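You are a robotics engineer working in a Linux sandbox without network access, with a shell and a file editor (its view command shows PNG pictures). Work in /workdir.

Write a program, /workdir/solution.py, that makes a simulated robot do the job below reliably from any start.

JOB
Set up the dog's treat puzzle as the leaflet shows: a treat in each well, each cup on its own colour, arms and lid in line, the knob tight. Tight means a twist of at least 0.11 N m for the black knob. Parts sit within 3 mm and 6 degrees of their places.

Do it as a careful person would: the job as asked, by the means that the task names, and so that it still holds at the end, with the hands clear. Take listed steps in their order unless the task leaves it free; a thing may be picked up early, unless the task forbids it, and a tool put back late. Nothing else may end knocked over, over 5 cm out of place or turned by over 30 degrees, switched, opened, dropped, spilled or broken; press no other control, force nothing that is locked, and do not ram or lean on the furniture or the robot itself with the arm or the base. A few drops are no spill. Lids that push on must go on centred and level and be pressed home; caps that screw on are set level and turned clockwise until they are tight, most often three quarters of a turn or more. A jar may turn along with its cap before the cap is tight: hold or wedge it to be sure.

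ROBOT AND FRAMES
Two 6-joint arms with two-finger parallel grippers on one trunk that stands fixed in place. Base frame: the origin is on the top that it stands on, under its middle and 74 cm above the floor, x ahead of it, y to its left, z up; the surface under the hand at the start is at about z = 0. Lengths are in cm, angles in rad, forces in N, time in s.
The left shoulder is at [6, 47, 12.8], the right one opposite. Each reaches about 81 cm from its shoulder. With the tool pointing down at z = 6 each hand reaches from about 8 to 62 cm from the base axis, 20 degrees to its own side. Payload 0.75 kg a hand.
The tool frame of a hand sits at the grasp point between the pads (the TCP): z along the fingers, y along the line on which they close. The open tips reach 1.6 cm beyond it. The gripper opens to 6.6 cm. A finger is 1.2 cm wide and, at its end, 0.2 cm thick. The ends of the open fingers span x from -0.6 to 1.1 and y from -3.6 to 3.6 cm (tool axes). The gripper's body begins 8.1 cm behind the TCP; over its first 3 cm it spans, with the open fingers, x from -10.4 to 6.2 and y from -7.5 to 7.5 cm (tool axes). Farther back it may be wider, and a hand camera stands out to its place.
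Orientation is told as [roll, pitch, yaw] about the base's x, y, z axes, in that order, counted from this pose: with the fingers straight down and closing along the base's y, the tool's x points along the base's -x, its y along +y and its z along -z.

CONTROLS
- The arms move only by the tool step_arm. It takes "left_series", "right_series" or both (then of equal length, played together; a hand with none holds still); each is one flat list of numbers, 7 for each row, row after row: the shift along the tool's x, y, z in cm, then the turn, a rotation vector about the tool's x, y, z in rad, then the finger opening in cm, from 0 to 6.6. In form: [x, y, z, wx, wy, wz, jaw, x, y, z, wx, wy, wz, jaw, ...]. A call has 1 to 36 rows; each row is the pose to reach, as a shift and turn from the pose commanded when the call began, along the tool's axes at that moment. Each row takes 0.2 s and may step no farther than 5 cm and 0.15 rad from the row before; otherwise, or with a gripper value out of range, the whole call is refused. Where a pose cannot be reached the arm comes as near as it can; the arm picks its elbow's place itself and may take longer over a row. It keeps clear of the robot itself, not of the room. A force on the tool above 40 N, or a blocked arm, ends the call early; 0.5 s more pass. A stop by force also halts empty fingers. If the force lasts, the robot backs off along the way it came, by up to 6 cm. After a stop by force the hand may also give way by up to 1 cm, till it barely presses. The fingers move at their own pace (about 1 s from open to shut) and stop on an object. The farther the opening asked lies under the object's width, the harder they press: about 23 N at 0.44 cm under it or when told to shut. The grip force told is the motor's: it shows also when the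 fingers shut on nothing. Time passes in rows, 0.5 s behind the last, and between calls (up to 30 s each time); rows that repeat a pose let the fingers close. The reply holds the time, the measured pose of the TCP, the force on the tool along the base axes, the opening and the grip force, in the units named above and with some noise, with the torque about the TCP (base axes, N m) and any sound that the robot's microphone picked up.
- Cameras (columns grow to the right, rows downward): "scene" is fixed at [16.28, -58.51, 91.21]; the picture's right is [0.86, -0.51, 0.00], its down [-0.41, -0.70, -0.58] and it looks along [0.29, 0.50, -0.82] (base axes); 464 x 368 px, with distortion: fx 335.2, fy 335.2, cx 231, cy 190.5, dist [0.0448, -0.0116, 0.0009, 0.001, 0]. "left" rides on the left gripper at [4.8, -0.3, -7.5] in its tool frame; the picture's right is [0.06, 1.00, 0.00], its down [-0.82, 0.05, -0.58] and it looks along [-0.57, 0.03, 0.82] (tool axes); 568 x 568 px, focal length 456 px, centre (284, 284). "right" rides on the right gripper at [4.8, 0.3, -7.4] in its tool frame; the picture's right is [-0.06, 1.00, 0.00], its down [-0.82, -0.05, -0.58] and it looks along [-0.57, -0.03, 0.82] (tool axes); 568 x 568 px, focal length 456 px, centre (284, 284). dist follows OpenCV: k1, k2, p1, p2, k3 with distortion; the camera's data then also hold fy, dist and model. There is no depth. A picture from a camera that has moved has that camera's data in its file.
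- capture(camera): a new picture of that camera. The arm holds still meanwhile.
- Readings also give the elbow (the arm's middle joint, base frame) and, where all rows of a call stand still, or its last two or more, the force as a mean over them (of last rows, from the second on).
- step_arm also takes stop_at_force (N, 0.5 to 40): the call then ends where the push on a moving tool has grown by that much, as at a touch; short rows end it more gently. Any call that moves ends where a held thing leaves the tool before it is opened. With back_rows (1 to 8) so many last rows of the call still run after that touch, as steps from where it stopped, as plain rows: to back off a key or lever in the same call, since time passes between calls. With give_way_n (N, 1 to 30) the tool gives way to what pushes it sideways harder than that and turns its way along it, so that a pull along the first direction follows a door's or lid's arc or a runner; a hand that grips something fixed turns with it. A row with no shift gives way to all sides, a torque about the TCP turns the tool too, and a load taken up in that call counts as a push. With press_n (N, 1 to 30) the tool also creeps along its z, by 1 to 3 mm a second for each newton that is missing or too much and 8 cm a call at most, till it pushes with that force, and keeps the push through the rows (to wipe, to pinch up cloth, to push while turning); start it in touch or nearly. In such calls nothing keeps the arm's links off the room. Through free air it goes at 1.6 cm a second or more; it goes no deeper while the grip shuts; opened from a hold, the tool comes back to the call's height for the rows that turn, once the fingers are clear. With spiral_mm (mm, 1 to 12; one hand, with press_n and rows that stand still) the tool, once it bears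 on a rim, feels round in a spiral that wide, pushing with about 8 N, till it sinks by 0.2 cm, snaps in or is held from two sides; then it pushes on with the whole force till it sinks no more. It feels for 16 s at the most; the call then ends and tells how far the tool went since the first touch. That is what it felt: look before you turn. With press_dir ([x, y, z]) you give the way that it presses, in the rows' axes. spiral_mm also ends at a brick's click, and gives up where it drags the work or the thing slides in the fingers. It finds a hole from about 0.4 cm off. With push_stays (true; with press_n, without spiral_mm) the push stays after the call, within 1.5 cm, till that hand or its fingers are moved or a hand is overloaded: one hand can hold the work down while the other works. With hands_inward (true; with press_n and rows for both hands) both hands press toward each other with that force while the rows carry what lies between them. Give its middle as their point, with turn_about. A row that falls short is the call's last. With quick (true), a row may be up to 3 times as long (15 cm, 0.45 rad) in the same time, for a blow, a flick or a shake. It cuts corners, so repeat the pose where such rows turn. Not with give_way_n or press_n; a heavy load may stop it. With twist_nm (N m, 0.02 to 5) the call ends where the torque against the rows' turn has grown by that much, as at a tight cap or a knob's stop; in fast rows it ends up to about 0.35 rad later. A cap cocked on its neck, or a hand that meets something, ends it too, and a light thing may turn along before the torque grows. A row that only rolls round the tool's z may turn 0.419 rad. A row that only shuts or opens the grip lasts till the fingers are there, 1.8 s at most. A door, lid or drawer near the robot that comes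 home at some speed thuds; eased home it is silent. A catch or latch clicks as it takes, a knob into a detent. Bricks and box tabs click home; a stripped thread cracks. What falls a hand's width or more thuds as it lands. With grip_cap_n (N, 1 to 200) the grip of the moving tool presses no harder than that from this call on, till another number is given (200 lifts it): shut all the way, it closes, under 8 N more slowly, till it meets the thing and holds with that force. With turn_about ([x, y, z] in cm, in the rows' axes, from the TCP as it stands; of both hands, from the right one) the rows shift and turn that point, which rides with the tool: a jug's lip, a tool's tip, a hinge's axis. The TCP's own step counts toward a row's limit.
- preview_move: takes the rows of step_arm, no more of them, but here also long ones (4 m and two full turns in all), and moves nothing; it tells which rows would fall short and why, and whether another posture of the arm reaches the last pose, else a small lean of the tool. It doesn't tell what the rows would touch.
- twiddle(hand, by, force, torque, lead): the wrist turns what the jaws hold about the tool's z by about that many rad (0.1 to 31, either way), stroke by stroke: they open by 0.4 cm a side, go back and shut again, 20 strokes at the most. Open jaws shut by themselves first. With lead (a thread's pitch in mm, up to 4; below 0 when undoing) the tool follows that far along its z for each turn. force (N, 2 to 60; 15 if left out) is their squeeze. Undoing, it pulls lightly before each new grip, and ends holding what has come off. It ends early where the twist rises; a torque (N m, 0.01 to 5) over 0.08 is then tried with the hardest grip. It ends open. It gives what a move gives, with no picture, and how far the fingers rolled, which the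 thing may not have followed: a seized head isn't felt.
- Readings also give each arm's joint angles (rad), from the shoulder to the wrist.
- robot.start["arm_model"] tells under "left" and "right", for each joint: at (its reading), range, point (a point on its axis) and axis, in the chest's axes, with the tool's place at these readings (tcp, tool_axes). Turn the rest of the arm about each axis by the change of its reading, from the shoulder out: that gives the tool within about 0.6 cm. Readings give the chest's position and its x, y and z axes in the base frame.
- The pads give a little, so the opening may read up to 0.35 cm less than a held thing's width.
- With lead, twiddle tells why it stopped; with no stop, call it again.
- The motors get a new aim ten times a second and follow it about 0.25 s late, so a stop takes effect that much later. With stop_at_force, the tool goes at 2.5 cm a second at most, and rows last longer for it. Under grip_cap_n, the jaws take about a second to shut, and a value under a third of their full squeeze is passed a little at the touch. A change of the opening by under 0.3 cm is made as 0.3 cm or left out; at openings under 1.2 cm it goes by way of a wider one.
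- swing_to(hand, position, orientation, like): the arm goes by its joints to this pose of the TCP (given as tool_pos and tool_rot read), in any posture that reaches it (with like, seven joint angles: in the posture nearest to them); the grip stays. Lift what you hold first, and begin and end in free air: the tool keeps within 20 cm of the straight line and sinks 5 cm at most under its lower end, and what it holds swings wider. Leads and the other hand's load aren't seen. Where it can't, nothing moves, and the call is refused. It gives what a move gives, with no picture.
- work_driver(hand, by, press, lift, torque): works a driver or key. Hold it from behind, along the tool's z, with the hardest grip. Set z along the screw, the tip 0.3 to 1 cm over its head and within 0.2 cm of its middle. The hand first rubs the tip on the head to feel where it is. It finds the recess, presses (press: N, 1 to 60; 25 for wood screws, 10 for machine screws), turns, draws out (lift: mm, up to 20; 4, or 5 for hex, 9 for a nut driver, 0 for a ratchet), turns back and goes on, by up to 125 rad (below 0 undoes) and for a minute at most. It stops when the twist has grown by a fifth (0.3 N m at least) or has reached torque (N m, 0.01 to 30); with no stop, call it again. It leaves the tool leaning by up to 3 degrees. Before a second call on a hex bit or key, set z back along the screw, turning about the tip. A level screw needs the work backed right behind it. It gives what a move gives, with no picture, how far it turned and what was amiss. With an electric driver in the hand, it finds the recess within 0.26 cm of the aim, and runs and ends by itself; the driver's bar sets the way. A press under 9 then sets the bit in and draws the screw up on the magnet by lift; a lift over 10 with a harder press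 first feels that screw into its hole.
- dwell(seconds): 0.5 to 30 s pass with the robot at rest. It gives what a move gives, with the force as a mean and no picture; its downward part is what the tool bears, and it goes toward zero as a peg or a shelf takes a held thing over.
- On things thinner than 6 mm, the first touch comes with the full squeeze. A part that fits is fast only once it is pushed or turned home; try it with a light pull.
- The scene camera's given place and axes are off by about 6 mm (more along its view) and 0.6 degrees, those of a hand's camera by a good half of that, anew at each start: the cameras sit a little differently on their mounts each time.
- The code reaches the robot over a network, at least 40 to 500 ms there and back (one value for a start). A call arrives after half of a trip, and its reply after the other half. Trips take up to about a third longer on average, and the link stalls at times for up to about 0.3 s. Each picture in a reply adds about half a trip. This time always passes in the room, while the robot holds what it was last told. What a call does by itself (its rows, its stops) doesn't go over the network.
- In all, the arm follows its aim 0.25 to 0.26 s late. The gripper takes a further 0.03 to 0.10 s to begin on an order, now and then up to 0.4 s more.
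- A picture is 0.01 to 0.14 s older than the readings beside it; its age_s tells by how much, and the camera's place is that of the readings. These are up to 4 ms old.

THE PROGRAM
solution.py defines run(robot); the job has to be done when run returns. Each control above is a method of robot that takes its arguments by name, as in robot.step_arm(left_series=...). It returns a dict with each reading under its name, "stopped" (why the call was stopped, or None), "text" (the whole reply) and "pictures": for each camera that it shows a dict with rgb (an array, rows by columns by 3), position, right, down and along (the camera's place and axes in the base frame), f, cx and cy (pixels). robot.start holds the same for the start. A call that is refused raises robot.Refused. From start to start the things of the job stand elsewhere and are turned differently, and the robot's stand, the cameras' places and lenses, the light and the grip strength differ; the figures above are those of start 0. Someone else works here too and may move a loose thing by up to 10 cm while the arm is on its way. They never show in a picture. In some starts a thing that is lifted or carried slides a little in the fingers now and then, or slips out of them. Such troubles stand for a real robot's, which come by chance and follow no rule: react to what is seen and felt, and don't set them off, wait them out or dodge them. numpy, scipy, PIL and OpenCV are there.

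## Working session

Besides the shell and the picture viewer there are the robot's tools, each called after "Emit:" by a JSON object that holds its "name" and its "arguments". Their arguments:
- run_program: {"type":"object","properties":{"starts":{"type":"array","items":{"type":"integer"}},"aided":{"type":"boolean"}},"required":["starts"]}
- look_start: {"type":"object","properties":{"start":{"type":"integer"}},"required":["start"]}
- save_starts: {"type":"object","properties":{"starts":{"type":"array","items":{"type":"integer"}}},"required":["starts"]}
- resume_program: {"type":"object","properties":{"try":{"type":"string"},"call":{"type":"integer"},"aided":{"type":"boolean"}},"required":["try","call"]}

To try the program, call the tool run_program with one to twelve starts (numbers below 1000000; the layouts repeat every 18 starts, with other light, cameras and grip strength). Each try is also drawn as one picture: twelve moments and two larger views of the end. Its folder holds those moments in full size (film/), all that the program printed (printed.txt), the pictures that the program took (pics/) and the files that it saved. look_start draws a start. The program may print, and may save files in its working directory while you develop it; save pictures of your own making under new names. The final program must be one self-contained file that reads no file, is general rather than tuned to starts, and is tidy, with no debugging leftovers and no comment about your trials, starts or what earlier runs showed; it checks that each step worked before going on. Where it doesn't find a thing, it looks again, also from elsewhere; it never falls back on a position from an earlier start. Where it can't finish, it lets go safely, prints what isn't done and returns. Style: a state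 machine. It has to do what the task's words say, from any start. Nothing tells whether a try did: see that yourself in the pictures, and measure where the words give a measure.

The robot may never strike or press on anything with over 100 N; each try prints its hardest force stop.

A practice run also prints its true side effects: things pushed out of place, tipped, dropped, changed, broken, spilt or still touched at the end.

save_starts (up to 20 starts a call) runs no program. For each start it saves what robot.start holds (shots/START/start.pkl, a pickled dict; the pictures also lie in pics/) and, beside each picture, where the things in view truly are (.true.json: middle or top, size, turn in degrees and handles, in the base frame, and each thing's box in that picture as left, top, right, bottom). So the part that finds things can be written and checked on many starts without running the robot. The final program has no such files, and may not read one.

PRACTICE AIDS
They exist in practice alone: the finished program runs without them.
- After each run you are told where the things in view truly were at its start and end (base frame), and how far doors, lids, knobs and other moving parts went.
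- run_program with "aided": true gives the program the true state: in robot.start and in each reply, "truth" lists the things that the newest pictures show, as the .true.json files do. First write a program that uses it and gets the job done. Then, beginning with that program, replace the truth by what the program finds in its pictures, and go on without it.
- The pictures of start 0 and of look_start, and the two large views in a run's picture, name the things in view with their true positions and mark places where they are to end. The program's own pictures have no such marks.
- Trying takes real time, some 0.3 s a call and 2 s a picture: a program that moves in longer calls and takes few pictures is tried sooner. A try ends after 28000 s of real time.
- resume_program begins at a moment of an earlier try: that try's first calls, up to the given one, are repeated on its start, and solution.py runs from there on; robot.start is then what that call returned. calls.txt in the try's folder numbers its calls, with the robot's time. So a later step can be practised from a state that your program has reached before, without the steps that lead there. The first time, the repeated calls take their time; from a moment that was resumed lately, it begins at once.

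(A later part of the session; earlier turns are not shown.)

Emit:
{"name": "run_program", "arguments": {"starts": [209,210,211,212,213,214,222,223,224,240,241,258]}}

```text
start 209: the program ran to its end; ended at 1044 s after 636 calls; force stops 0; side effects: none; picture: runs/054_start209/film.png
truly, at the start (base frame, cm): puzzle board middle [35.6, 5.5, 5.2], turned 60.0 degrees; red puzzle cup middle [27.6, -40.5, 1.9], turned -61.0 degrees; yellow puzzle cup middle [49.1, -47.6, 1.9], turned -154.0 degrees; blue puzzle cup middle [22.1, -28.8, 1.9], turned -106.0 degrees; green puzzle cup middle [28.9, -17.5, 1.9], turned -8.0 degrees; white spacer middle [61.9, 35.9, 0.5], turned 151.0 degrees; orange puzzle arm middle [43.6, 36.2, 1.2], turned -72.0 degrees; teal puzzle arm middle [30.8, 33.4, 1.2], turned -122.0 degrees; purple puzzle lid middle [51.7, 49.4, 0.6], turned 169.0 degrees; round dog treat middle [38.0, -22.2, 1.2], turned -83.0 degrees; round dog treat middle [38.3, -27.4, 1.2], turned -83.0 degrees; round dog treat middle [39.0, -32.5, 1.2], turned -83.0 degrees; round dog treat middle [39.4, -38.1, 1.2], turned -83.0 degrees; round dog treat middle [43.4, -21.1, 1.2], turned -83.0 degrees; round dog treat middle [43.6, -26.8, 1.2], turned -83.0 degrees; round dog treat middle [44.7, -32.0, 1.2], turned -83.0 degrees
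truly, at the end (base frame, cm): puzzle board middle [35.7, 5.5, 5.2], turned 60.0 degrees; red puzzle cup middle [35.4, -7.5, 4.2], turned -9.0 degrees; yellow puzzle cup middle [46.8, 12.4, 4.2], turned -8.0 degrees; blue puzzle cup middle [36.0, 18.5, 4.2], turned -45.0 degrees; green puzzle cup middle [24.6, -1.4, 4.2], turned -8.0 degrees; orange puzzle arm middle [35.6, 5.5, 4.4], turned -120.0 degrees; teal puzzle arm middle [35.7, 5.5, 6.7], turned 60.0 degrees; purple puzzle lid middle [35.7, 5.5, 8.4], turned 60.0 degrees; black knob middle [35.7, 5.5, 10.5], turned -130.0 degrees; steel treat tray middle [41.4, -29.7, 0.5], turned -83.0 degrees
[636] The puzzle is set up.
calls 636 robot time 1044.1 real 1907

start 210: the program ran to its end; ended at 1040 s after 626 calls; force stops 0; side effects: none; picture: runs/054_start210/film.png
truly, at the start (base frame, cm): puzzle board middle [34.2, 5.2, 5.2], turned -168.0 degrees; red puzzle cup middle [27.8, -19.7, 1.9], turned 135.0 degrees; yellow puzzle cup middle [63.7, -20.0, 1.9], turned 83.0 degrees; green puzzle cup middle [24.9, -39.7, 1.9], turned 69.0 degrees; white spacer middle [27.3, 56.1, 0.5], turned 22.0 degrees; orange puzzle arm middle [40.6, 34.3, 1.2], turned -66.0 degrees; teal puzzle arm middle [16.3, 27.9, 1.2], turned -143.0 degrees; purple puzzle lid middle [65.4, 40.1, 0.6], turned -170.0 degrees; round dog treat middle [40.0, -18.5, 1.2], turned -86.0 degrees; round dog treat middle [40.1, -23.7, 1.2], turned -86.0 degrees; round dog treat middle [40.4, -28.8, 1.2], turned -86.0 degrees; round dog treat middle [40.6, -34.4, 1.2], turned -86.0 degrees; round dog treat middle [45.5, -17.7, 1.2], turned -86.0 degrees; round dog treat middle [45.4, -23.5, 1.2], turned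 -86.0 degrees; round dog treat middle [46.2, -28.7, 1.2], turned -86.0 degrees; round dog treat middle [46.5, -34.4, 1.2], turned -86.0 degrees
truly, at the end (base frame, cm): puzzle board middle [34.2, 5.2, 5.2], turned -168.0 degrees; red puzzle cup middle [44.2, 13.6, 4.2], turned 135.0 degrees; yellow puzzle cup middle [21.6, 8.9, 4.2], turned 87.0 degrees; blue puzzle cup middle [24.1, -3.2, 4.2], turned -166.0 degrees; green puzzle cup middle [46.8, 1.6, 4.2], turned -174.0 degrees; white spacer middle [34.2, 5.2, 2.8], turned -59.0 degrees; orange puzzle arm middle [34.2, 5.2, 4.4], turned 14.0 degrees; teal puzzle arm middle [34.2, 5.2, 6.7], turned 12.0 degrees; purple puzzle lid middle [34.2, 5.2, 8.4], turned -168.0 degrees; black knob middle [34.2, 5.2, 10.5], turned 86.0 degrees; steel treat tray middle [43.1, -26.2, 0.5], turned -86.0 degrees
[626] The puzzle is set up.
calls 626 robot time 1040.2 real 1901

start 211: the program ran to its end; ended at 1281 s after 705 calls; force stops 0; side effects: none; picture: runs/054_start211/film.png
truly, at the start (base frame, cm): puzzle board middle [36.8, 1.0, 5.2], turned 69.0 degrees; red puzzle cup middle [21.2, -42.3, 1.9], turned 91.0 degrees; yellow puzzle cup middle [11.5, -30.8, 1.9], turned 113.0 degrees; blue puzzle cup middle [20.8, -32.2, 1.9], turned -178.0 degrees; green puzzle cup middle [29.0, -29.7, 1.9], turned -70.0 degrees; white spacer middle [40.6, 23.7, 0.5], turned -66.0 degrees; orange puzzle arm middle [13.8, 26.0, 1.2], turned 54.0 degrees; teal puzzle arm middle [37.8, 35.5, 1.2], turned 33.0 degrees; purple puzzle lid middle [26.3, 54.9, 0.6], turned -177.0 degrees; round dog treat middle [40.5, -24.6, 1.2], turned -90.0 degrees; round dog treat middle [40.2, -29.8,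 1.2], turned -90.0 degrees; round dog treat middle [40.2, -34.9, 1.2], turned -90.0 degrees; round dog treat middle [40.0, -40.5, 1.2], turned -90.0 degrees; round dog treat middle [46.0, -24.1, 1.2], turned -90.0 degrees; round dog treat middle [45.5, -29.9, 1.2], turned -90.0 degrees; round dog treat middle [46.0, -35.2, 1.2], turned -90.0 degrees
truly, at the end (base frame, cm): puzzle board middle [36.6, 1.2, 5.2], turned 70.0 degrees; red puzzle cup middle [38.4, -11.6, 4.2], turned 151.0 degrees; yellow puzzle cup middle [46.4, 9.9, 4.2], turned 94.0 degrees; blue puzzle cup middle [34.8, 14.2, 4.2], turned -117.0 degrees; green puzzle cup middle [26.7, -7.3, 4.2], turned -45.0 degrees; orange puzzle arm middle [36.6, 1.2, 4.4], turned 71.0 degrees; teal puzzle arm middle [36.6, 1.3, 6.7], turned -110.0 degrees; purple puzzle lid middle [36.7, 1.3, 8.4], turned 70.0 degrees; black knob middle [36.6, 1.2, 10.5], turned -154.0 degrees; steel treat tray middle [43.0, -32.5, 0.5], turned -90.0 degrees; dog treat tin middle [65.0, -54.0, 6.5], turned -115.0 degrees
[705] The puzzle is set up.
calls 705 robot time 1281.1 real 2865

start 212: the program ran to its end; ended at 1146 s after 691 calls; force stops 0; side effects: none; picture: runs/054_start212/film.png
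truly, at the start (base frame, cm): puzzle board middle [27.9, 9.5, 5.2], turned 165.0 degrees; red puzzle cup middle [52.6, -41.2, 1.9], turned 12.0 degrees; yellow puzzle cup middle [22.1, -18.3, 1.9], turned 96.0 degrees; blue puzzle cup middle [53.3, -24.2, 1.9], turned 107.0 degrees; green puzzle cup middle [31.5, -45.1, 1.9], turned 129.0 degrees; orange puzzle arm middle [31.9, 35.2, 1.2], turned -108.0 degrees; teal puzzle arm middle [26.0, 59.7, 1.2], turned -91.0 degrees; purple puzzle lid middle [45.9, 38.9, 0.6], turned -90.0 degrees; round dog treat middle [38.2, -14.4, 1.2], turned -94.0 degrees; round dog treat middle [37.6, -19.6, 1.2], turned -94.0 degrees; round dog treat middle [37.3, -24.7, 1.2], turned -94.0 degrees; round dog treat middle [36.7, -30.3, 1.2], turned -94.0 degrees; round dog treat middle [43.8, -14.3, 1.2], turned -94.0 degrees; round dog treat middle [42.9, -20.1, 1.2], turned -94.0 degrees; round dog treat middle [43.0, -25.3, 1.2], turned -94.0 degrees; round dog treat middle [42.6, -31.0, 1.2], turned -94.0 degrees
truly, at the end (base frame, cm): puzzle board middle [28.0, 9.5, 5.2], turned 165.0 degrees; red puzzle cup middle [40.7, 12.6, 4.2], turned -19.0 degrees; yellow puzzle cup middle [18.4, 18.3, 4.2], turned 75.0 degrees; blue puzzle cup middle [15.3, 6.4, 4.2], turned 145.0 degrees; green puzzle cup middle [37.5, 0.7, 4.2], turned -150.0 degrees; orange puzzle arm middle [28.0, 9.5, 4.4], turned -15.0 degrees; teal puzzle arm middle [28.0, 9.5, 6.7], turned 165.0 degrees; purple puzzle lid middle [28.0, 9.5, 8.4], turned 166.0 degrees; steel treat tray middle [40.2, -22.5, 0.5], turned -94.0 degrees
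[280] the knob doesn't go down
[292] the knob doesn't go down
[691] The puzzle is set up.
calls 691 robot time 1145.5 real 2106

start 213: the program ran to its end; ended at 886 s after 550 calls; force stops 0; side effects: none; picture: runs/054_start213/film.png
truly, at the start (base frame, cm): puzzle board middle [28.1, -5.9, 5.2], turned 149.0 degrees; red puzzle cup middle [21.4, -29.0, 1.9], turned -42.0 degrees; yellow puzzle cup middle [51.0, -11.1, 1.9], turned 105.0 degrees; blue puzzle cup middle [23.7, -50.8, 1.9], turned 67.0 degrees; green puzzle cup middle [19.1, -37.6, 1.9], turned -78.0 degrees; white spacer middle [43.6, 15.1, 0.5], turned -1.0 degrees; orange puzzle arm middle [45.9, 24.5, 1.2], turned 9.0 degrees; purple puzzle lid middle [42.0, 46.4, 0.6], turned 121.0 degrees; round dog treat middle [49.4, -33.3, 1.2], turned -103.0 degrees; round dog treat middle [47.9, -38.3, 1.2], turned -103.0 degrees; round dog treat middle [46.9, -43.3, 1.2], turned -103.0 degrees; round dog treat middle [45.4, -48.7, 1.2], turned -103.0 degrees; round dog treat middle [54.9, -34.1, 1.2], turned -103.0 degrees; round dog treat middle [53.2, -39.6, 1.2], turned -103.0 degrees; round dog treat middle [52.4, -44.8, 1.2], turned -103.0 degrees; round dog treat middle [51.1, -50.4, 1.2], turned -103.0 degrees
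truly, at the end (base frame, cm): puzzle board middle [28.1, -6.0, 5.2], turned 149.0 degrees; red puzzle cup middle [41.3, -6.4, 4.2], turned -58.0 degrees; yellow puzzle cup middle [21.3, 5.3, 4.2], turned 111.0 degrees; blue puzzle cup middle [15.0, -5.4, 4.2], turned 127.0 degrees; green puzzle cup middle [34.8, -17.1, 4.2], turned -52.0 degrees; orange puzzle arm middle [28.1, -6.0, 4.4], turned -31.0 degrees; teal puzzle arm middle [28.1, -5.9, 6.7], turned -30.0 degrees; purple puzzle lid middle [28.1, -5.9, 8.4], turned 150.0 degrees; black knob middle [28.1, -6.0, 10.5], turned -143.0 degrees; steel treat tray middle [50.1, -41.6, 0.5], turned -103.0 degrees
[550] The puzzle is set up.
calls 550 robot time 885.8 real 1719

start 214: the program ran to its end; ended at 1096 s after 610 calls; force stops 0; side effects: none; picture: runs/054_start214/film.png
truly, at the start (base frame, cm): puzzle board middle [28.2, 2.3, 5.2], turned -88.0 degrees; red puzzle cup middle [58.5, -27.8, 1.9], turned -1.0 degrees; yellow puzzle cup middle [46.2, -2.2, 1.9], turned 173.0 degrees; blue puzzle cup middle [38.1, -53.2, 1.9], turned -146.0 degrees; green puzzle cup middle [19.2, -32.8, 1.9], turned 19.0 degrees; white spacer middle [27.1, 54.1, 0.5], turned -21.0 degrees; orange puzzle arm middle [37.8, 47.0, 1.2], turned 93.0 degrees; teal puzzle arm middle [16.5, 31.0, 1.2], turned 11.0 degrees; purple puzzle lid middle [51.7, 31.1, 0.6], turned -172.0 degrees; round dog treat middle [41.1, -23.6, 1.2], turned -112.0 degrees; round dog treat middle [38.8, -28.3, 1.2], turned -112.0 degrees; round dog treat middle [37.0, -33.0, 1.2], turned -112.0 degrees; round dog treat middle [34.6, -38.1, 1.2], turned -112.0 degrees; round dog treat middle [46.4, -25.2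, 1.2], turned -112.0 degrees; round dog treat middle [43.8, -30.4, 1.2], turned -112.0 degrees; round dog treat middle [42.2, -35.4, 1.2], turned -112.0 degrees
truly, at the end (base frame, cm): puzzle board middle [28.2, 2.3, 5.2], turned -88.0 degrees; red puzzle cup middle [21.6, 13.7, 4.2], turned -5.0 degrees; yellow puzzle cup middle [22.3, -9.3, 4.2], turned -138.0 degrees; blue puzzle cup middle [34.7, -9.0, 4.2], turned -38.0 degrees; green puzzle cup middle [34.1, 13.9, 4.2], turned 60.0 degrees; orange puzzle arm middle [28.2, 2.3, 4.4], turned 92.0 degrees; teal puzzle arm middle [28.2, 2.3, 6.7], turned -88.0 degrees; purple puzzle lid middle [28.2, 2.3, 8.4], turned 92.0 degrees; black knob middle [28.2, 2.3, 10.5], turned 132.0 degrees; steel treat tray middle [40.4, -31.8, 0.5], turned -112.0 degrees
[610] The puzzle is set up.
calls 610 robot time 1095.5 real 1997

start 222: the program ran to its end; ended at 1020 s after 640 calls; force stops 0; side effects: none; picture: runs/054_start222/film.png
truly, at the start (base frame, cm): puzzle board middle [36.6, 3.8, 5.2], turned 80.0 degrees; red puzzle cup middle [30.5, -45.0, 1.9], turned 157.0 degrees; yellow puzzle cup middle [25.5, -19.9, 1.9], turned -167.0 degrees; blue puzzle cup middle [16.2, -36.5, 1.9], turned -93.0 degrees; green puzzle cup middle [13.0, -23.3, 1.9], turned -173.0 degrees; white spacer middle [26.6, 43.4, 0.5], turned 173.0 degrees; orange puzzle arm middle [47.8, 33.5, 1.2], turned -92.0 degrees; teal puzzle arm middle [31.0, 29.1, 1.2], turned -37.0 degrees; purple puzzle lid middle [61.3, 42.9, 0.6], turned 80.0 degrees; round dog treat middle [43.0, -20.6, 1.2], turned -96.0 degrees; round dog treat middle [42.2, -25.8, 1.2], turned -96.0 degrees; round dog treat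 middle [41.8, -30.9, 1.2], turned -96.0 degrees; round dog treat middle [41.0, -36.4, 1.2], turned -96.0 degrees; round dog treat middle [48.6, -20.7, 1.2], turned -96.0 degrees; round dog treat middle [47.5, -26.4, 1.2], turned -96.0 degrees; round dog treat middle [47.5, -31.7, 1.2], turned -96.0 degrees
truly, at the end (base frame, cm): puzzle board middle [36.4, 3.9, 5.2], turned 80.0 degrees; red puzzle cup middle [40.7, -8.4, 4.2], turned -126.0 degrees; yellow puzzle cup middle [44.5, 14.2, 4.2], turned -75.0 degrees; blue puzzle cup middle [32.3, 16.2, 4.2], turned -31.0 degrees; green puzzle cup middle [28.5, -6.3, 4.2], turned 175.0 degrees; orange puzzle arm middle [36.4, 3.9, 4.4], turned -100.0 degrees; teal puzzle arm middle [36.5, 3.8, 6.7], turned -100.0 degrees; purple puzzle lid middle [36.4, 3.9, 8.4], turned -100.0 degrees; black knob middle [36.4, 3.9, 10.5], turned -21.0 degrees; steel treat tray middle [44.8, -28.7, 0.5], turned -96.0 degrees
[640] The puzzle is set up.
calls 640 robot time 1020.3 real 1775

start 223: the program ran to its end; ended at 969 s after 626 calls; force stops 0; side effects: none; picture: runs/054_start223/film.png
truly, at the start (base frame, cm): puzzle board middle [35.2, -0.3, 5.2], turned -169.0 degrees; red puzzle cup middle [52.1, -53.0, 1.9], turned -4.0 degrees; yellow puzzle cup middle [36.4, -31.5, 1.9], turned -167.0 degrees; blue puzzle cup middle [26.3, -26.6, 1.9], turned 22.0 degrees; green puzzle cup middle [36.2, -49.7, 1.9], turned -74.0 degrees; white spacer middle [28.7, 44.1, 0.5], turned 177.0 degrees; orange puzzle arm middle [44.4, 26.4, 1.2], turned -92.0 degrees; teal puzzle arm middle [27.7, 30.6, 1.2], turned 3.0 degrees; purple puzzle lid middle [60.7, 32.1, 0.6], turned 88.0 degrees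; round dog treat middle [45.5, -24.6, 1.2], turned -90.0 degrees; round dog treat middle [45.2, -29.8, 1.2], turned -90.0 degrees; round dog treat middle [45.2, -34.9, 1.2], turned -90.0 degrees; round dog treat middle [45.0, -40.6, 1.2], turned -90.0 degrees; round dog treat middle [51.0, -24.1, 1.2], turned -90.0 degrees; round dog treat middle [50.5, -29.9, 1.2], turned -90.0 degrees; round dog treat middle [51.0, -35.2, 1.2], turned -90.0 degrees
truly, at the end (base frame, cm): puzzle board middle [35.1, -0.5, 5.2], turned -169.0 degrees; red puzzle cup middle [45.2, 7.8, 4.2], turned 89.0 degrees; yellow puzzle cup middle [22.6, 3.4, 4.2], turned -93.0 degrees; blue puzzle cup middle [24.9, -8.6, 4.2], turned 40.0 degrees; green puzzle cup middle [47.6, -4.4, 4.2], turned 21.0 degrees; orange puzzle arm middle [35.1, -0.5, 4.4], turned 11.0 degrees; teal puzzle arm middle [35.1, -0.4, 6.7], turned 9.0 degrees; purple puzzle lid middle [35.0, -0.4, 8.4], turned -170.0 degrees; black knob middle [35.1, -0.5, 10.5], turned 125.0 degrees; steel treat tray middle [48.0, -32.5, 0.5], turned -90.0 degrees
[626] The puzzle is set up.
calls 626 robot time 969.1 real 1818

start 224: the program ran to its end; ended at 1232 s after 742 calls; force stops 0; side effects: none; picture: runs/054_start224/film.png
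truly, at the start (base frame, cm): puzzle board middle [34.4, 6.3, 5.2], turned -18.0 degrees; red puzzle cup middle [36.2, -52.1, 1.9], turned -81.0 degrees; yellow puzzle cup middle [27.0, -29.0, 1.9], turned 96.0 degrees; green puzzle cup middle [25.2, -16.5, 1.9], turned 79.0 degrees; white spacer middle [49.6, 30.9, 0.5], turned 55.0 degrees; orange puzzle arm middle [38.3, 32.5, 1.2], turned -100.0 degrees; teal puzzle arm middle [21.2, 38.6, 1.2], turned 91.0 degrees; purple puzzle lid middle [61.9, 33.5, 0.6], turned 167.0 degrees; round dog treat middle [40.4, -17.8, 1.2], turned -89.0 degrees; round dog treat middle [40.3, -23.0, 1.2], turned -89.0 degrees; round dog treat middle [40.4, -28.2, 1.2], turned -89.0 degrees; round dog treat middle [40.4, -33.8, 1.2], turned -89.0 degrees; round dog treat middle [45.9, -17.2, 1.2], turned -89.0 degrees; round dog treat middle [45.6, -23.0, 1.2], turned -89.0 degrees; round dog treat middle [46.2, -28.2, 1.2], turned -89.0 degrees; round dog treat middle [46.3, -33.9, 1.2], turned -89.0 degrees
truly, at the end (base frame, cm): puzzle board middle [34.4, 6.3, 5.2], turned -18.0 degrees; red puzzle cup middle [21.6, 4.0, 4.2], turned 0.0 degrees; yellow puzzle cup middle [43.4, -3.1, 4.2], turned 132.0 degrees; blue puzzle cup middle [47.3, 8.6, 4.2], turned -24.0 degrees; green puzzle cup middle [25.4, 15.7, 4.2], turned 110.0 degrees; orange puzzle arm middle [34.4, 6.3, 4.4], turned -17.0 degrees; teal puzzle arm middle [34.4, 6.3, 6.7], turned -17.0 degrees; purple puzzle lid middle [34.4, 6.2, 8.4], turned 159.0 degrees; black knob middle [34.4, 6.3, 10.5], turned 138.0 degrees; steel treat tray middle [43.2, -25.7, 0.5], turned -89.0 degrees
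[164] the left hand doesn't come to rest where it should
[566] the yellow cup doesn't sit on its colour
[670] the yellow cup doesn't sit on its colour
[694] the yellow cup doesn't sit on its colour
[742] The puzzle is set up.
calls 742 robot time 1232.2 real 2247

start 240: the program ran to its end; ended at 1189 s after 651 calls; force stops 0; side effects: none; picture: runs/054_start240/film.png
truly, at the start (base frame, cm): puzzle board middle [36.6, 3.8, 5.2], turned 80.0 degrees; red puzzle cup middle [30.5, -45.0, 1.9], turned 157.0 degrees; yellow puzzle cup middle [25.5, -19.9, 1.9], turned -167.0 degrees; blue puzzle cup middle [16.2, -36.5, 1.9], turned -93.0 degrees; green puzzle cup middle [13.0, -23.3, 1.9], turned -173.0 degrees; white spacer middle [26.6, 43.4, 0.5], turned 173.0 degrees; orange puzzle arm middle [47.8, 33.5, 1.2], turned -92.0 degrees; teal puzzle arm middle [31.0, 29.1, 1.2], turned -37.0 degrees; purple puzzle lid middle [61.3, 42.9, 0.6], turned 80.0 degrees; round dog treat middle [43.0, -20.6, 1.2], turned -96.0 degrees; round dog treat middle [42.2, -25.8, 1.2], turned -96.0 degrees; round dog treat middle [41.8, -30.9, 1.2], turned -96.0 degrees; round dog treat middle [41.0, -36.4, 1.2], turned -96.0 degrees; round dog treat middle [48.6, -20.7, 1.2], turned -96.0 degrees; round dog treat middle [47.5, -26.4, 1.2], turned -96.0 degrees; round dog treat middle [47.5, -31.7, 1.2], turned -96.0 degrees
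truly, at the end (base frame, cm): puzzle board middle [36.6, 3.8, 5.2], turned 80.0 degrees; red puzzle cup middle [40.8, -8.6, 4.2], turned 140.0 degrees; yellow puzzle cup middle [44.7, 14.0, 4.2], turned -75.0 degrees; blue puzzle cup middle [32.4, 16.1, 4.2], turned -29.0 degrees; green puzzle cup middle [28.6, -6.5, 4.2], turned 175.0 degrees; orange puzzle arm middle [36.5, 3.8, 4.4], turned -100.0 degrees; teal puzzle arm middle [36.5, 3.8, 6.7], turned -99.0 degrees; purple puzzle lid middle [36.5, 3.8, 8.4], turned -101.0 degrees; black knob middle [36.6, 3.8, 10.5], turned -67.0 degrees; steel treat tray middle [44.8, -28.7, 0.5], turned -96.0 degrees
[397] the treat isn't where it was
[651] The puzzle is set up.
calls 651 robot time 1188.6 real 2137

start 241: the program ran to its end; ended at 976 s after 624 calls; force stops 0; side effects: none; picture: runs/054_start241/film.png
truly, at the start (base frame, cm): puzzle board middle [35.2, -0.3, 5.2], turned -169.0 degrees; red puzzle cup middle [52.1, -53.0, 1.9], turned -4.0 degrees; yellow puzzle cup middle [36.4, -31.5, 1.9], turned -167.0 degrees; blue puzzle cup middle [26.3, -26.6, 1.9], turned 22.0 degrees; green puzzle cup middle [36.2, -49.7, 1.9], turned -74.0 degrees; orange puzzle arm middle [44.4, 26.4, 1.2], turned -92.0 degrees; teal puzzle arm middle [27.7, 30.6, 1.2], turned 3.0 degrees; purple puzzle lid middle [60.7, 32.1, 0.6], turned 88.0 degrees; round dog treat middle [45.5, -24.6, 1.2], turned -90.0 degrees; round dog treat middle [45.2, -29.8, 1.2], turned -90.0 degrees; round dog treat middle [45.2, -34.9, 1.2], turned -90.0 degrees; round dog treat middle [45.0, -40.6, 1.2], turned -90.0 degrees; round dog treat middle [51.0, -24.1, 1.2], turned -90.0 degrees; round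 dog treat middle [50.5, -29.9, 1.2], turned -90.0 degrees; round dog treat middle [51.0, -35.2, 1.2], turned -90.0 degrees; round dog treat middle [50.9, -40.8, 1.2], turned -90.0 degrees
truly, at the end (base frame, cm): puzzle board middle [35.1, -0.5, 5.2], turned -169.0 degrees; red puzzle cup middle [45.2, 7.8, 4.2], turned 90.0 degrees; yellow puzzle cup middle [22.6, 3.5, 4.2], turned -94.0 degrees; blue puzzle cup middle [24.9, -8.7, 4.2], turned 41.0 degrees; green puzzle cup middle [47.5, -4.5, 4.2], turned 18.0 degrees; orange puzzle arm middle [35.1, -0.5, 4.4], turned 11.0 degrees; teal puzzle arm middle [35.1, -0.5, 6.7], turned 11.0 degrees; purple puzzle lid middle [35.1, -0.5, 8.4], turned -169.0 degrees; black knob middle [35.1, -0.5, 10.5], turned 125.0 degrees; steel treat tray middle [48.0, -32.5, 0.5], turned -90.0 degrees
[417] the left hand was stopped: stopped in row 6 (left hand): the held thing left the tool; the commanded pose is now the measured one
[624] The puzzle is set up.
calls 624 robot time 975.5 real 1809

start 258: the program ran to its end; ended at 957 s after 612 calls; force stops 0; side effects: none; picture: runs/054_start258/film.png
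truly, at the start (base frame, cm): puzzle board middle [36.6, 3.8, 5.2], turned 80.0 degrees; red puzzle cup middle [30.5, -45.0, 1.9], turned 157.0 degrees; yellow puzzle cup middle [25.5, -19.9, 1.9], turned -167.0 degrees; blue puzzle cup middle [16.2, -36.5, 1.9], turned -93.0 degrees; green puzzle cup middle [13.0, -23.3, 1.9], turned -173.0 degrees; white spacer middle [26.6, 43.4, 0.5], turned 173.0 degrees; orange puzzle arm middle [47.8, 33.5, 1.2], turned -92.0 degrees; teal puzzle arm middle [31.0, 29.1, 1.2], turned -37.0 degrees; purple puzzle lid middle [61.3, 42.9, 0.6], turned 80.0 degrees; round dog treat middle [43.0, -20.6, 1.2], turned -96.0 degrees; round dog treat middle [42.2, -25.8, 1.2], turned -96.0 degrees; round dog treat middle [41.8, -30.9, 1.2], turned -96.0 degrees; round dog treat middle [41.0, -36.4, 1.2], turned -96.0 degrees; round dog treat middle [48.6, -20.7, 1.2], turned -96.0 degrees; round dog treat middle [47.5, -26.4, 1.2], turned -96.0 degrees; round dog treat middle [47.5, -31.7, 1.2], turned -96.0 degrees
truly, at the end (base frame, cm): puzzle board middle [36.2, 4.2, 5.2], turned 80.0 degrees; red puzzle cup middle [40.5, -8.1, 4.2], turned 140.0 degrees; yellow puzzle cup middle [44.4, 14.4, 4.2], turned -74.0 degrees; blue puzzle cup middle [32.1, 16.4, 4.2], turned -31.0 degrees; green puzzle cup middle [28.3, -6.1, 4.2], turned 175.0 degrees; orange puzzle arm middle [36.2, 4.1, 4.4], turned -99.0 degrees; teal puzzle arm middle [36.2, 4.1, 6.7], turned -100.0 degrees; purple puzzle lid middle [36.3, 4.1, 8.4], turned -99.0 degrees; black knob middle [36.2, 4.2, 10.5], turned -40.0 degrees; steel treat tray middle [44.8, -28.7, 0.5], turned -96.0 degrees
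[612] The puzzle is set up.
calls 612 robot time 956.5 real 1810
```

```bash
cd /workdir; echo == 212; awk '$1>=262 && $1<=400' runs/054_start212/log.txt | grep -v 'inspect \(teal\|orange\|lid\)\|swing' | cut -c1-190 | head -110
```

```text
== 212
 262     nudge z 1.98 miss [-0.01  0.02 -0.03] ang 0.6 
 263     nudge z 1.38 miss [ 0.03  0.   -0.06] ang 0.6 
 263   settle n=1 [ 0.03  0.   -0.06] bias [ -3. -12.  -4.   7.   0.  -3.]
 264   jaw (15.0,) 3.28 calls 1 tips 1.34
 266   load seen 0.58 match 1.00 d [0.04 0.01 0.02] [-0. -0.  0.] at [0.03 0.01 2.78] open 3.28
 266 CARRY  
 269   load seen 0.58 match 1.00 d [-0.   -0.01  0.01] [ 0. -0.  0.] at [0.02 0.01 2.78] open 3.28
 269   board left OK seen 0.27 match 1.00 tw [-0.01  0.04  0.01] [-0.2 -0.1 -0.2] slack 0.011 [28.22  9.43] 165.4
 269 LOWER  left yaw -1.04 tilt 0.00 along 0.0 cost 0.00 spot None
 270     nudge z 11.60 miss [-0.    0.05 -0.15] ang 0.8 
 271   load seen 0.58 match 1.00 d [-0.   -0.    0.01] [ 0. -0. -0.] at [0.02 0.01 2.79] open 3.28
 271   board left OK seen 0.20 match 1.00 tw [0.02 0.05 0.02] [-0.1  0.1 -0.1] slack 0.018 [28.21  9.44] 165.4
 272     nudge z 10.75 miss [-0.03  0.12 -0.03] ang 0.7 
 273     nudge z 10.75 miss [ 0.11 -0.09 -0.01] ang 0.9 
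 274     nudge z 10.75 miss [ 0.19 -0.08  0.03] ang 0.8 
 275     nudge z 10.75 miss [ 0.06 -0.02  0.15] ang 0.8 
 275   settle n=4 [ 0.06 -0.02  0.15] bias [  1.  -1. -15.   2.   7.  -2.]
 275 INSERT  
 276     nudge z 9.75 miss [-0.21  0.18 -0.66] ang 1.2 T
 277     nudge z 9.45 miss [-0.38  0.49 -0.75] ang 1.8 T
 278    TEXT step_arm the left tool went since the first touch: [0.14, -0.45, -0.72] / stopped in row 3 (left hand): it sank and bears again, or is held from two sides; the commanded pose is
 278   spiral
 279   load seen 0.60 match 0.83 d [0.17 0.02 0.32] [-0.  0. -0.] at [0.2  0.03 3.11] open 3.2
 279   board left OK seen 0.18 match 1.00 tw [0.03 0.02 0.  ] [-0.1  0.1  0. ] slack 0.021 [28.21  9.44] 165.4
 279   thread False knob [-0.58  0.63  9.12] reading 9.12
 280 PRINT the knob doesn't go down
 280 RECOVER  
 281 CARRY  
 284   load seen 0.60 match 0.72 d [ 0.    0.   -0.05] [-0. -0.  0.] at [0.2  0.03 3.06] open 3.2
 284   board left OK seen 0.29 match 1.00 tw [ 0.03  0.05 -0.  ] [-0.   0.1 -0.1] slack 0.011 [28.22  9.47] 165.4
 284 LOWER  left yaw -1.04 tilt 0.00 along 0.0 cost 0.00 spot None
 285     nudge z 11.60 miss [-0.07  0.15  0.2 ] ang 0.4 
 286   load seen 0.60 match 0.67 d [ 0.02 -0.03 -0.01] [ 0. -0. -0.] at [ 0.21 -0.    3.05] open 3.2
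 286   board left OK seen 0.20 match 1.00 tw [ 0.04 -0.    0.05] [-0.1  0.1  0. ] slack 0.019 [28.23  9.45] 165.4
 287     nudge z 10.75 miss [0.03 0.03 0.07] ang 0.4 
 287   settle n=1 [0.03 0.03 0.07] bias [ 1. -5.  1. -0. -1.  3.]
 287 INSERT  
 288     nudge z 9.75 miss [-0.08  0.01 -0.51] ang 0.4 T
 289     nudge z 9.45 miss [-0.22  0.23 -0.71] ang 1.1 T
 290    TEXT step_arm the left tool went since the first touch: [-0.51, 0.48, -0.55] / stopped in row 3 (left hand): it sank and bears again, or is held from two sides; the commanded pose is
 290   spiral
 291   load seen 0.62 match 0.73 d [-0.07  0.02  0.36] [-0.  0.  0.] at [0.15 0.02 3.41] open 3.2
 291   board left OK seen 0.17 match 1.00 tw [0.01 0.02 0.  ] [-0.1  0.2 -0.1] slack 0.024 [28.22  9.45] 165.4
 291   thread False knob [ 0.32 -0.18  9.24] reading 9.24
 292 PRINT the knob doesn't go down
 292 RECOVER  
 293 SET_ASIDE  
 293 CARRY  
 296   load seen 0.62 match 0.57 d [-0.03 -0.    0.05] [-0.  0. -0.] at [0.12 0.02 3.46] open 3.2
 296 LOWER  left yaw -0.85 tilt 0.00 along 0.0 cost 0.00 spot [20. 31.  0.]
 297     nudge z 2.30 miss [ 0.43 -0.27  0.48] ang 1.6 
 298   load seen 0.63 match 0.58 d [-0.01  0.    0.04] [-0.  0. -0.] at [0.11 0.02 3.5 ] open 3.2
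 299     nudge z 1.45 miss [ 0.05 -0.09  0.04] ang 0.4 
 299   settle n=1 [ 0.05 -0.09  0.04] bias [ -6. -17.  -2.   3.  13.  -5.]
 299 INSERT  
 300     nudge z -0.10 miss [ 0.   -0.12  0.01] ang 0.2 T
 300 RELEASE  
 301   jaw (4.7,) 4.71 calls 1 tips 1.69
 302 NEXT_STEP  
 302 LOCATE knob on the post 
 302 PLAN  
 302 APPROACH  left yaw -0.85 tilt 0.00 along 0.0 cost 0.00 spot None
 305   refit knob seen 1.00 match 0.00 tw [ 0.92 -1.09  0.18] [ 0. -0. -0.]
 305   adopt [('knob/0', [20.9, 30.1, 0.2], 'yaw -53 lean 0')]
 305   adopt [('knob/0', [20.9, 30.1, 0.2], 'yaw -53 lean 0')]
 305 PLAN  
 305 APPROACH  left yaw -0.93 tilt -0.30 along 0.0 cost 0.98 spot None
 308   refit knob/0 seen 1.00 match 0.94 tw [ 0.01 -0.06 -0.01] [-0.  -0.   3.9]
 308 GRASP  
 309     nudge z 4.74 miss [ 0.    0.13 -0.03] ang 0.4 
 310   refit knob/0 seen 1.00 match 0.94 tw [-0.02  0.01 -0.03] [-0.  -0.   0.2]
 311     nudge z 4.01 miss [-0.06  0.05 -0.06] ang 0.5 
 311   settle n=1 [-0.06  0.05 -0.06] bias [ -1. -12.  -1.   2.   7.  -3.]
 312     nudge z 1.61 miss [-0.09  0.02  0.03] ang 0.6 
 313     nudge z 1.01 miss [ 0.   -0.   -0.04] ang 0.2 
 313   settle n=1 [ 0.   -0.   -0.04] bias [ -1. -13.   0.   2.   6.   0.]
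 314   jaw (15.0,) 3.2 calls 1 tips 0.82
 316   load seen 0.66 match 0.88 d [-0.1 -0.   0.1] [ 0.  -2.2 -0.1] at [ 0.09 -0.    2.54] open 3.2
 316 CARRY  
 316 STAND_UP  
 318     nudge z 2.34 miss [0.08 0.1  0.03] ang 0.3 
 318   settle n=1 [0.08 0.1  0.03] bias [ 10. -16.  -0.   6.   6.  -4.]
 319     nudge z 1.74 miss [ 0.07 -0.07  0.04] ang 0.3 T
 320   jaw (4.7,) 4.71 calls 1 tips 1.24
 321 LOCATE knob on the post 
 324   board left OK seen 0.00 match 0.00 tw [0. 0. 0.] [0. 0. 0.] slack 1000.000 [28.22  9.45] 165.4
 324   adopt [('knob', [37.5, 63.7, 0.3], 'yaw 73 lean 0')]
 324   adopt [('knob', [37.5, 63.7, 0.3], 'yaw 73 lean 0')]
 324 PLAN  
 324 APPROACH  left yaw 0.49 tilt 0.00 along 0.0 cost 0.00 spot None
 327   refit knob seen 1.00 match 1.00 tw [-0.03 -0.    0.04] [-0.  0. -0.]
 327 GRASP  
 328     nudge z 4.30 miss [-0.1   0.07 -0.01] ang 0.5 
 329   refit knob seen 1.00 match 1.00 tw [-0.02 -0.05 -0.04] [-0. -0. -0.]
 330     nudge z 3.55 miss [-0.13 -0.07  0.  ] ang 0.4 
 330   settle n=1 [-0.13 -0.07  0.  ] bias [ -0. -10. -10.  10.   5.  -0.]
 331     nudge z 2.05 miss [-0.06 -0.01 -0.05] ang 0.4 
 332     nudge z 1.45 miss [0.01 0.09 0.11] ang 0.3 
 332   settle n=1 [0.01 0.09 0.11] bias [ -0. -10. -10.  10.   6.  -1.]
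 333   jaw (15.0,) 3.2 calls 1 tips 1.20
 335   load seen 0.65 match 1.00 d [ 0.07 -0.    0.01] [0. 0. 0.] at [-0.06 -0.    2.56] open 3.2
 335 CARRY  
 339   load seen 0.65 match 1.00 d [-0.04  0.02  0.01] [-0.  0. -0.] at [-0.1   0.01  2.57] open 3.2
 339   board left OK seen 0.23 match 1.00 tw [ 0.02 -0.01  0.07] [-0.1 -0.  -0.1] slack 0.012 [28.23  9.43] 165.3
 339 LOWER  left yaw -1.04 tilt 0.00 along 0.0 cost 0.00 spot None
 340     nudge z 11.60 miss [ 0.14 -0.16  0.26] ang 0.1 
 341   load seen 0.65 match 1.00 d [ 0.05 -0.01 -0.02] [0. 0. 0.] at [-0.05 -0.    2.55] open 3.2
 341   board left OK seen 0.19 match 1.00 tw [0.01 0.05 0.03] [-0.   0.1 -0. ] slack 0.021 [28.21  9.45] 165.3
 342     nudge z 10.75 miss [ 0.08 -0.13  0.15] ang 0.3 
 343     nudge z 10.75 miss [ 0.07 -0.09  0.52] ang 0.2 
```

```bash
cd /workdir && echo == 224; awk '$1>=540' runs/054_start224/log.txt | grep  'yellow\|LOWER\|APPROACH\|PRINT\|load\|REVIEW\|settle\|jaw' | cut -c1-190 | head -120; awk '$1>=145 && $1<=170' runs/054_start224/log.txt | cut -c1-170
```

```text
== 224
 540 LOCATE yellow cup on its colour 
 540 APPROACH  right yaw 0.70 tilt 0.24 along 0.0 cost 0.00 spot None
 543   refit yellow cup seen 1.00 match 1.00 tw [ 0.25 -0.1   0.05] [ 0. -0. -0.]
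 545   refit yellow cup seen 1.00 match 1.00 tw [-0.01 -0.03  0.02] [ 0. -0. -0.]
 546   settle n=1 [-0.03 -0.02  0.02] bias [11. -6. -8. -4.  5. 13.]
 548   settle n=1 [-0.1   0.01 -0.01] bias [11. -6. -6. -2.  5. 13.]
 549   jaw (10.0,) 4.62 calls 1 tips 1.67
 551   load seen 0.73 match 1.00 d [-0.02  0.01 -0.02] [ 0.1 -0.  -0. ] at [0.87 0.01 3.23] open 4.62
 554   load seen 0.73 match 0.89 d [-0.01  0.    0.01] [ 0. -0. -0.] at [0.87 0.01 3.24] open 4.62
 554 LOWER  right yaw 1.38 tilt 0.24 along 0.0 cost 0.13 spot None
 556   load seen 0.73 match 1.00 d [ 0.02 -0.   -0.03] [ 0. -0. -0.] at [0.88 0.01 3.21] open 4.62
 561   settle n=5 [0.08 0.02 0.04] bias [ 2.  6. -1.  3. -2.  5.]
 564   jaw (5.8999999999999995,) 5.92 calls 1 tips 3.58
 566   inspect yellow cup seen 0.40 match 1.00 off [ 0.07  0.23 -0.12] yaw -83.3 +-6.0
 566 PRINT the yellow cup doesn't sit on its colour
 568 LOCATE yellow cup on its colour 
 568 APPROACH  right yaw 1.38 tilt 0.24 along 0.0 cost 0.26 spot None
 571   refit yellow cup seen 0.43 match 1.00 tw [-0.01 -0.01 -0.07] [ 0. -0. -0.]
 573   refit yellow cup seen 0.45 match 1.00 tw [ 0.01 -0.05  0.04] [ 0. -0.  0.]
 574   settle n=1 [ 0.02 -0.01 -0.02] bias [ 0.  8. -5.  5.  0.  5.]
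 576   settle n=1 [ 0.03 -0.08  0.08] bias [ 0.  7. -5.  5.  0.  5.]
 577   jaw (10.0,) 4.62 calls 1 tips 3.73
 579   load seen 0.73 match 0.91 d [-0.01  0.   -0.14] [ 0.1 -0.  -0. ] at [0.92 0.   2.94] open 4.62
 582   load seen 0.73 match 0.98 d [ 0. -0. -0.] [ 0. -0. -0.] at [0.92 0.   2.94] open 4.62
 582 LOWER  right yaw 1.38 tilt 0.24 along 0.0 cost 0.13 spot None
 584   load seen 0.73 match 1.00 d [ 0.   -0.   -0.01] [ 0. -0. -0.] at [0.92 0.   2.93] open 4.62
 585   settle n=1 [0.05 0.03 0.09] bias [ 0.  4. -2.  3. -3.  4.]
 588   jaw (5.8999999999999995,) 5.92 calls 1 tips 3.59
 590   inspect yellow cup seen 0.38 match 1.00 off [-0.12  0.19 -0.16] yaw -82.8 +-6.3
 590 APPROACH  right yaw 0.09 tilt 0.00 along 0.0 cost 0.00 spot [16. -5.  0.]
 595   settle n=0 [ 0.05 -0.01 -0.21] bias [-0. -3.  4. -2. -1. -3.]
 597   settle n=1 [-0.04  0.03  0.05] bias [-0. -6.  7. -2. -3. -3.]
 598   jaw (10.0,) 4.5 calls 1 tips 1.80
 600   load seen 0.72 match 0.98 d [ 0.01  0.02 -0.01] [-0.1 -0.  -0. ] at [0.19 0.02 3.12] open 4.5
 603   load seen 0.72 match 0.98 d [ 0.   -0.    0.01] [-0.1 -0.  -0. ] at [0.19 0.02 3.13] open 4.5
 603 LOWER  right yaw 1.34 tilt 0.00 along 0.0 cost 0.00 spot [16. -5.  0.]
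 605   load seen 0.70 match 1.00 d [-0.   -0.01 -0.  ] [-0. -0. -0.] at [0.19 0.01 3.13] open 4.5
 606   settle n=1 [-0.12 -0.11 -0.03] bias [ -2.   4. -14.   8.   3.   4.]
 608   jaw (5.8999999999999995,) 5.89 calls 1 tips 1.36
 609 APPROACH  left yaw -1.38 tilt 0.12 along 0.0 cost 0.00 spot None
 618   settle n=1 [-0.   -0.01  0.01] bias [ 2. -1. -3. -1.  5. -2.]
 620   settle n=1 [-0.03  0.03 -0.02] bias [ 2. -2. -2. -1.  5. -2.]
 621   jaw (10.0,) 4.53 calls 1 tips 1.28
 623   load seen 0.73 match 0.75 d [-0.01 -0.01  0.03] [-0. -0.  0.] at [ 0.49 -0.01  3.23] open 4.53
 626   load seen 0.73 match 0.98 d [ 0.01 -0.   -0.01] [-0. -0.  0.] at [ 0.5  -0.01  3.22] open 4.53
 626 LOWER  left yaw -0.22 tilt 0.12 along 0.0 cost 0.24 spot None
 628   load seen 0.73 match 0.95 d [ 0.01  0.01 -0.01] [-0.  0.  0.] at [ 0.51 -0.    3.21] open 4.53
 632   settle n=4 [-0.04  0.06 -0.06] bias [-1.  0. -6. -0.  3.  0.]
 635   jaw (5.8999999999999995,) 5.92 calls 1 tips 3.72
 637 APPROACH  left yaw -1.27 tilt 0.60 along 0.0 cost 0.00 spot None
 644   settle n=1 [-0.02  0.08 -0.09] bias [ -1.   7. -11.  -4.   6.  -3.]
 649   settle n=4 [ 0.05 -0.08  0.18] bias [-1.  4.  0. -5. -4. -0.]
 650   jaw (10.0,) 4.62 calls 1 tips 1.28
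 652   load seen 0.77 match 1.00 d [-0.09 -0.02  0.05] [ 0.1  0.  -0.1] at [ 1.79 -0.02  2.84] open 4.62
 655   load seen 0.77 match 0.96 d [ 0.    0.01 -0.  ] [ 0.  0. -0.] at [ 1.79 -0.02  2.84] open 4.62
 655 LOWER  left yaw -0.74 tilt 0.60 along 0.0 cost 0.11 spot None
 657   load seen 0.77 match 0.91 d [ 0.01 -0.   -0.03] [ 0.1  0.  -0. ] at [ 1.81 -0.02  2.81] open 4.62
 658   settle n=1 [-0.05 -0.02 -0.02] bias [-2. -4. -7. -8.  5.  8.]
 661   jaw (5.8999999999999995,) 5.92 calls 1 tips 3.86
 663 REVIEW  
 670   inspect yellow cup seen 0.40 match 1.00 off [-0.04  0.23 -0.03] yaw 0.0 +-9.0
 670 PRINT the yellow cup doesn't sit on its colour
 672 LOCATE yellow cup on its colour 
 672 APPROACH  right yaw 1.38 tilt 0.24 along 0.0 cost 0.26 spot None
 675   refit yellow cup seen 0.43 match 1.00 tw [-0.18 -0.06 -0.05] [ 0. -0.  0.]
 677   refit yellow cup seen 0.45 match 1.00 tw [ 0.09 -0.03  0.04] [ 0. -0.  0.]
 678   settle n=1 [-0.05 -0.03 -0.09] bias [ 1. 11. -7.  3.  1.  4.]
 680   settle n=1 [-0.04  0.05 -0.01] bias [ 1. 11. -6.  4.  2.  2.]
 681   jaw (10.0,) 4.62 calls 1 tips 3.86
 683   load seen 0.73 match 1.00 d [ 0.12  0.01 -0.12] [ 0.  0. -0.] at [0.87 0.01 3.13] open 4.62
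 686   load seen 0.73 match 0.98 d [ 0.01  0.   -0.01] [ 0. -0. -0.] at [0.88 0.01 3.11] open 4.62
 686 LOWER  right yaw 1.38 tilt 0.24 along 0.0 cost 0.13 spot None
 688   load seen 0.73 match 0.98 d [ 0. -0.  0.] [ 0. -0. -0.] at [0.88 0.   3.11] open 4.62
 689   settle n=1 [ 0.06  0.04 -0.  ] bias [ -0.  10. -10.   4.   3.   3.]
 692   jaw (5.8999999999999995,) 5.92 calls 1 tips 3.58
 694   inspect yellow cup seen 0.38 match 1.00 off [-0.05  0.24 -0.12] yaw -83.0 +-6.6
 694 PRINT the yellow cup doesn't sit on its colour
 696 LOCATE yellow cup on its colour 
 696 APPROACH  right yaw 1.38 tilt 0.24 along 0.0 cost 0.25 spot None
 699   refit yellow cup seen 0.43 match 1.00 tw [-0.07 -0.09 -0.1 ] [ 0. -0.  0.]
 701   refit yellow cup seen 0.45 match 1.00 tw [0.09 0.02 0.08] [ 0. -0.  0.]
 702   settle n=1 [-0.09 -0.04 -0.18] bias [ 0.  8. -7.  5. -2.  2.]
 705   settle n=2 [0.03 0.09 0.14] bias [ 0.  8. -5.  6. -2.  0.]
 706   jaw (10.0,) 4.59 calls 1 tips 3.81
 708   load seen 0.73 match 0.98 d [ 0.09  0.01 -0.13] [ 0.  0. -0.] at [0.79 0.01 3.08] open 4.59
 711   load seen 0.73 match 0.95 d [ 0.01  0.   -0.01] [-0. -0. -0.] at [0.8  0.01 3.08] open 4.59
 711 LOWER  right yaw 1.38 tilt 0.24 along 0.0 cost 0.13 spot None
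 713   load seen 0.73 match 0.98 d [ 0.   -0.   -0.01] [ 0. -0. -0.] at [0.8  0.01 3.07] open 4.59
 715   settle n=2 [0.05 0.06 0.16] bias [-1.  7. -3.  4. -2.  4.]
 718   jaw (5.8999999999999995,) 5.89 calls 1 tips 3.65
 720   inspect yellow cup seen 0.38 match 1.00 off [-0.06  0.18 -0.13] yaw -83.3 +-6.4
 720 REVIEW  
 730   inspect yellow cup seen 0.40 match 1.00 off [ 0.03  0.22 -0.01] yaw 0.0 +-8.7
 742 PRINT The puzzle is set up.
 145   load seen 0.65 match 1.00 d [-0.01  0.    0.01] [ 0. -0. -0.] at [0.85 0.01 2.46] open 2.23
 145   board right OK seen 0.15 match 1.00 tw [0.01 0.05 0.1 ] [ 0.2  0.  -0.1] slack 0.018 [34.94  6.46] -17.7
 145   inspect orange arm seen 0.58 match 0.94 off [-0.03 -0.06  0.04] yaw -0.1 +-0.1
 145 LOWER  right yaw 1.78 tilt 0.48 along 0.0 cost 0.48 spot None
 146     nudge z 6.80 miss [-0.11  0.12  0.16] ang 0.6 
 147   load seen 0.65 match 1.00 d [ 0.03  0.02 -0.03] [ 0. -0. -0.] at [0.88 0.03 2.43] open 2.23
 147   board right OK seen 0.11 match 1.00 tw [0.02 0.04 0.07] [ 0.1  0.  -0.3] slack 0.057 [34.97  6.48] -17.8
 147   inspect orange arm seen 0.34 match 0.89 off [ 0.01 -0.03  0.03] yaw -0.7 +-0.1
 148     nudge z 5.95 miss [-0.05 -0.01 -0.16] ang 0.6 
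 148   settle n=1 [-0.05 -0.01 -0.16] bias [ -2.   1.  13.  10. -11.  -5.]
 148 INSERT  
 149     nudge z 5.15 miss [0.08 0.06 0.05] ang 0.3 T
 149   settle n=0 [0.08 0.06 0.05] bias [ -2.   1.  13.  10. -11.  -5.]
 149 RELEASE  
 150   jaw (3.1,) 3.13 calls 1 tips 5.77
 151 CHECK  
 152   board right OK seen 0.20 match 1.00 tw [-0.07 -0.    0.07] [ 0.1 -0.1 -0.1] slack 0.017 [34.95  6.5 ] -17.7
 152   inspect orange arm seen 0.56 match 0.94 off [-0.04 -0.07  0.03] yaw -0.0 +-0.1
 152   inspect treat seen 0.68 match 1.00 off [-0.18 -0.09 -0.03] yaw 0.0 +-7.1
 152 NEXT_STEP  
 152 LOCATE teal arm on the post 
 152 PLAN  
 152 APPROACH  left yaw 4.73 tilt -0.15 along 0.0 cost 0.27 spot None
 158   refit teal arm seen 0.69 match 0.99 tw [0.03 0.12 0.01] [-0.   0.   0.3]
 158 GRASP  
 159     nudge z 3.64 miss [-0.02  0.12 -0.01] ang 0.1 
 160   refit teal arm seen 0.75 match 1.00 tw [ 0.04  0.   -0.01] [-0.   0.   0.2]
 161     nudge z 2.93 miss [-0.04 -0.02 -0.02] ang 0.5 
 161   settle n=1 [-0.04 -0.02 -0.02] bias [  4. -17.  -1.   2.   5.   2.]
 162    TEXT step_arm left hand out of reach, approached as far as the arm can: row 4 (row 4: the arm would meet the robot's body; short by 0.5 cm and 0.0 rad)
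 162     nudge z 1.13 miss [ 0.02 -0.05 -0.49] ang 0.6 
 163    TEXT step_arm left hand out of reach, approached as far as the arm can: row 1 (row 1: the arm would meet the robot's body; short by 0.8 cm and 0.0 rad)
 163     nudge z 0.53 miss [ 0.04 -0.06 -1.08] ang 0.6 
 164    TEXT step_arm left hand out of reach, approached as far as the arm can: row 1 (row 1: the arm would meet the robot's body; short by 0.6 cm and 0.017 rad)
 164     nudge z 0.53 miss [ 0.05 -0.07 -1.07] ang 0.6 
 164 PRINT the left hand doesn't come to rest where it should
 164 RECOVER  
 166 NEXT_STEP  
 166 LOCATE teal arm on the post 
 166 PLAN  
 166 APPROACH  left yaw 1.60 tilt 0.24 along 0.0 cost 0.52 spot None
 170   refit teal arm seen 0.69 match 1.00 tw [-0.05  0.01 -0.03] [-0. -0. -0.]
 170 GRASP  
```

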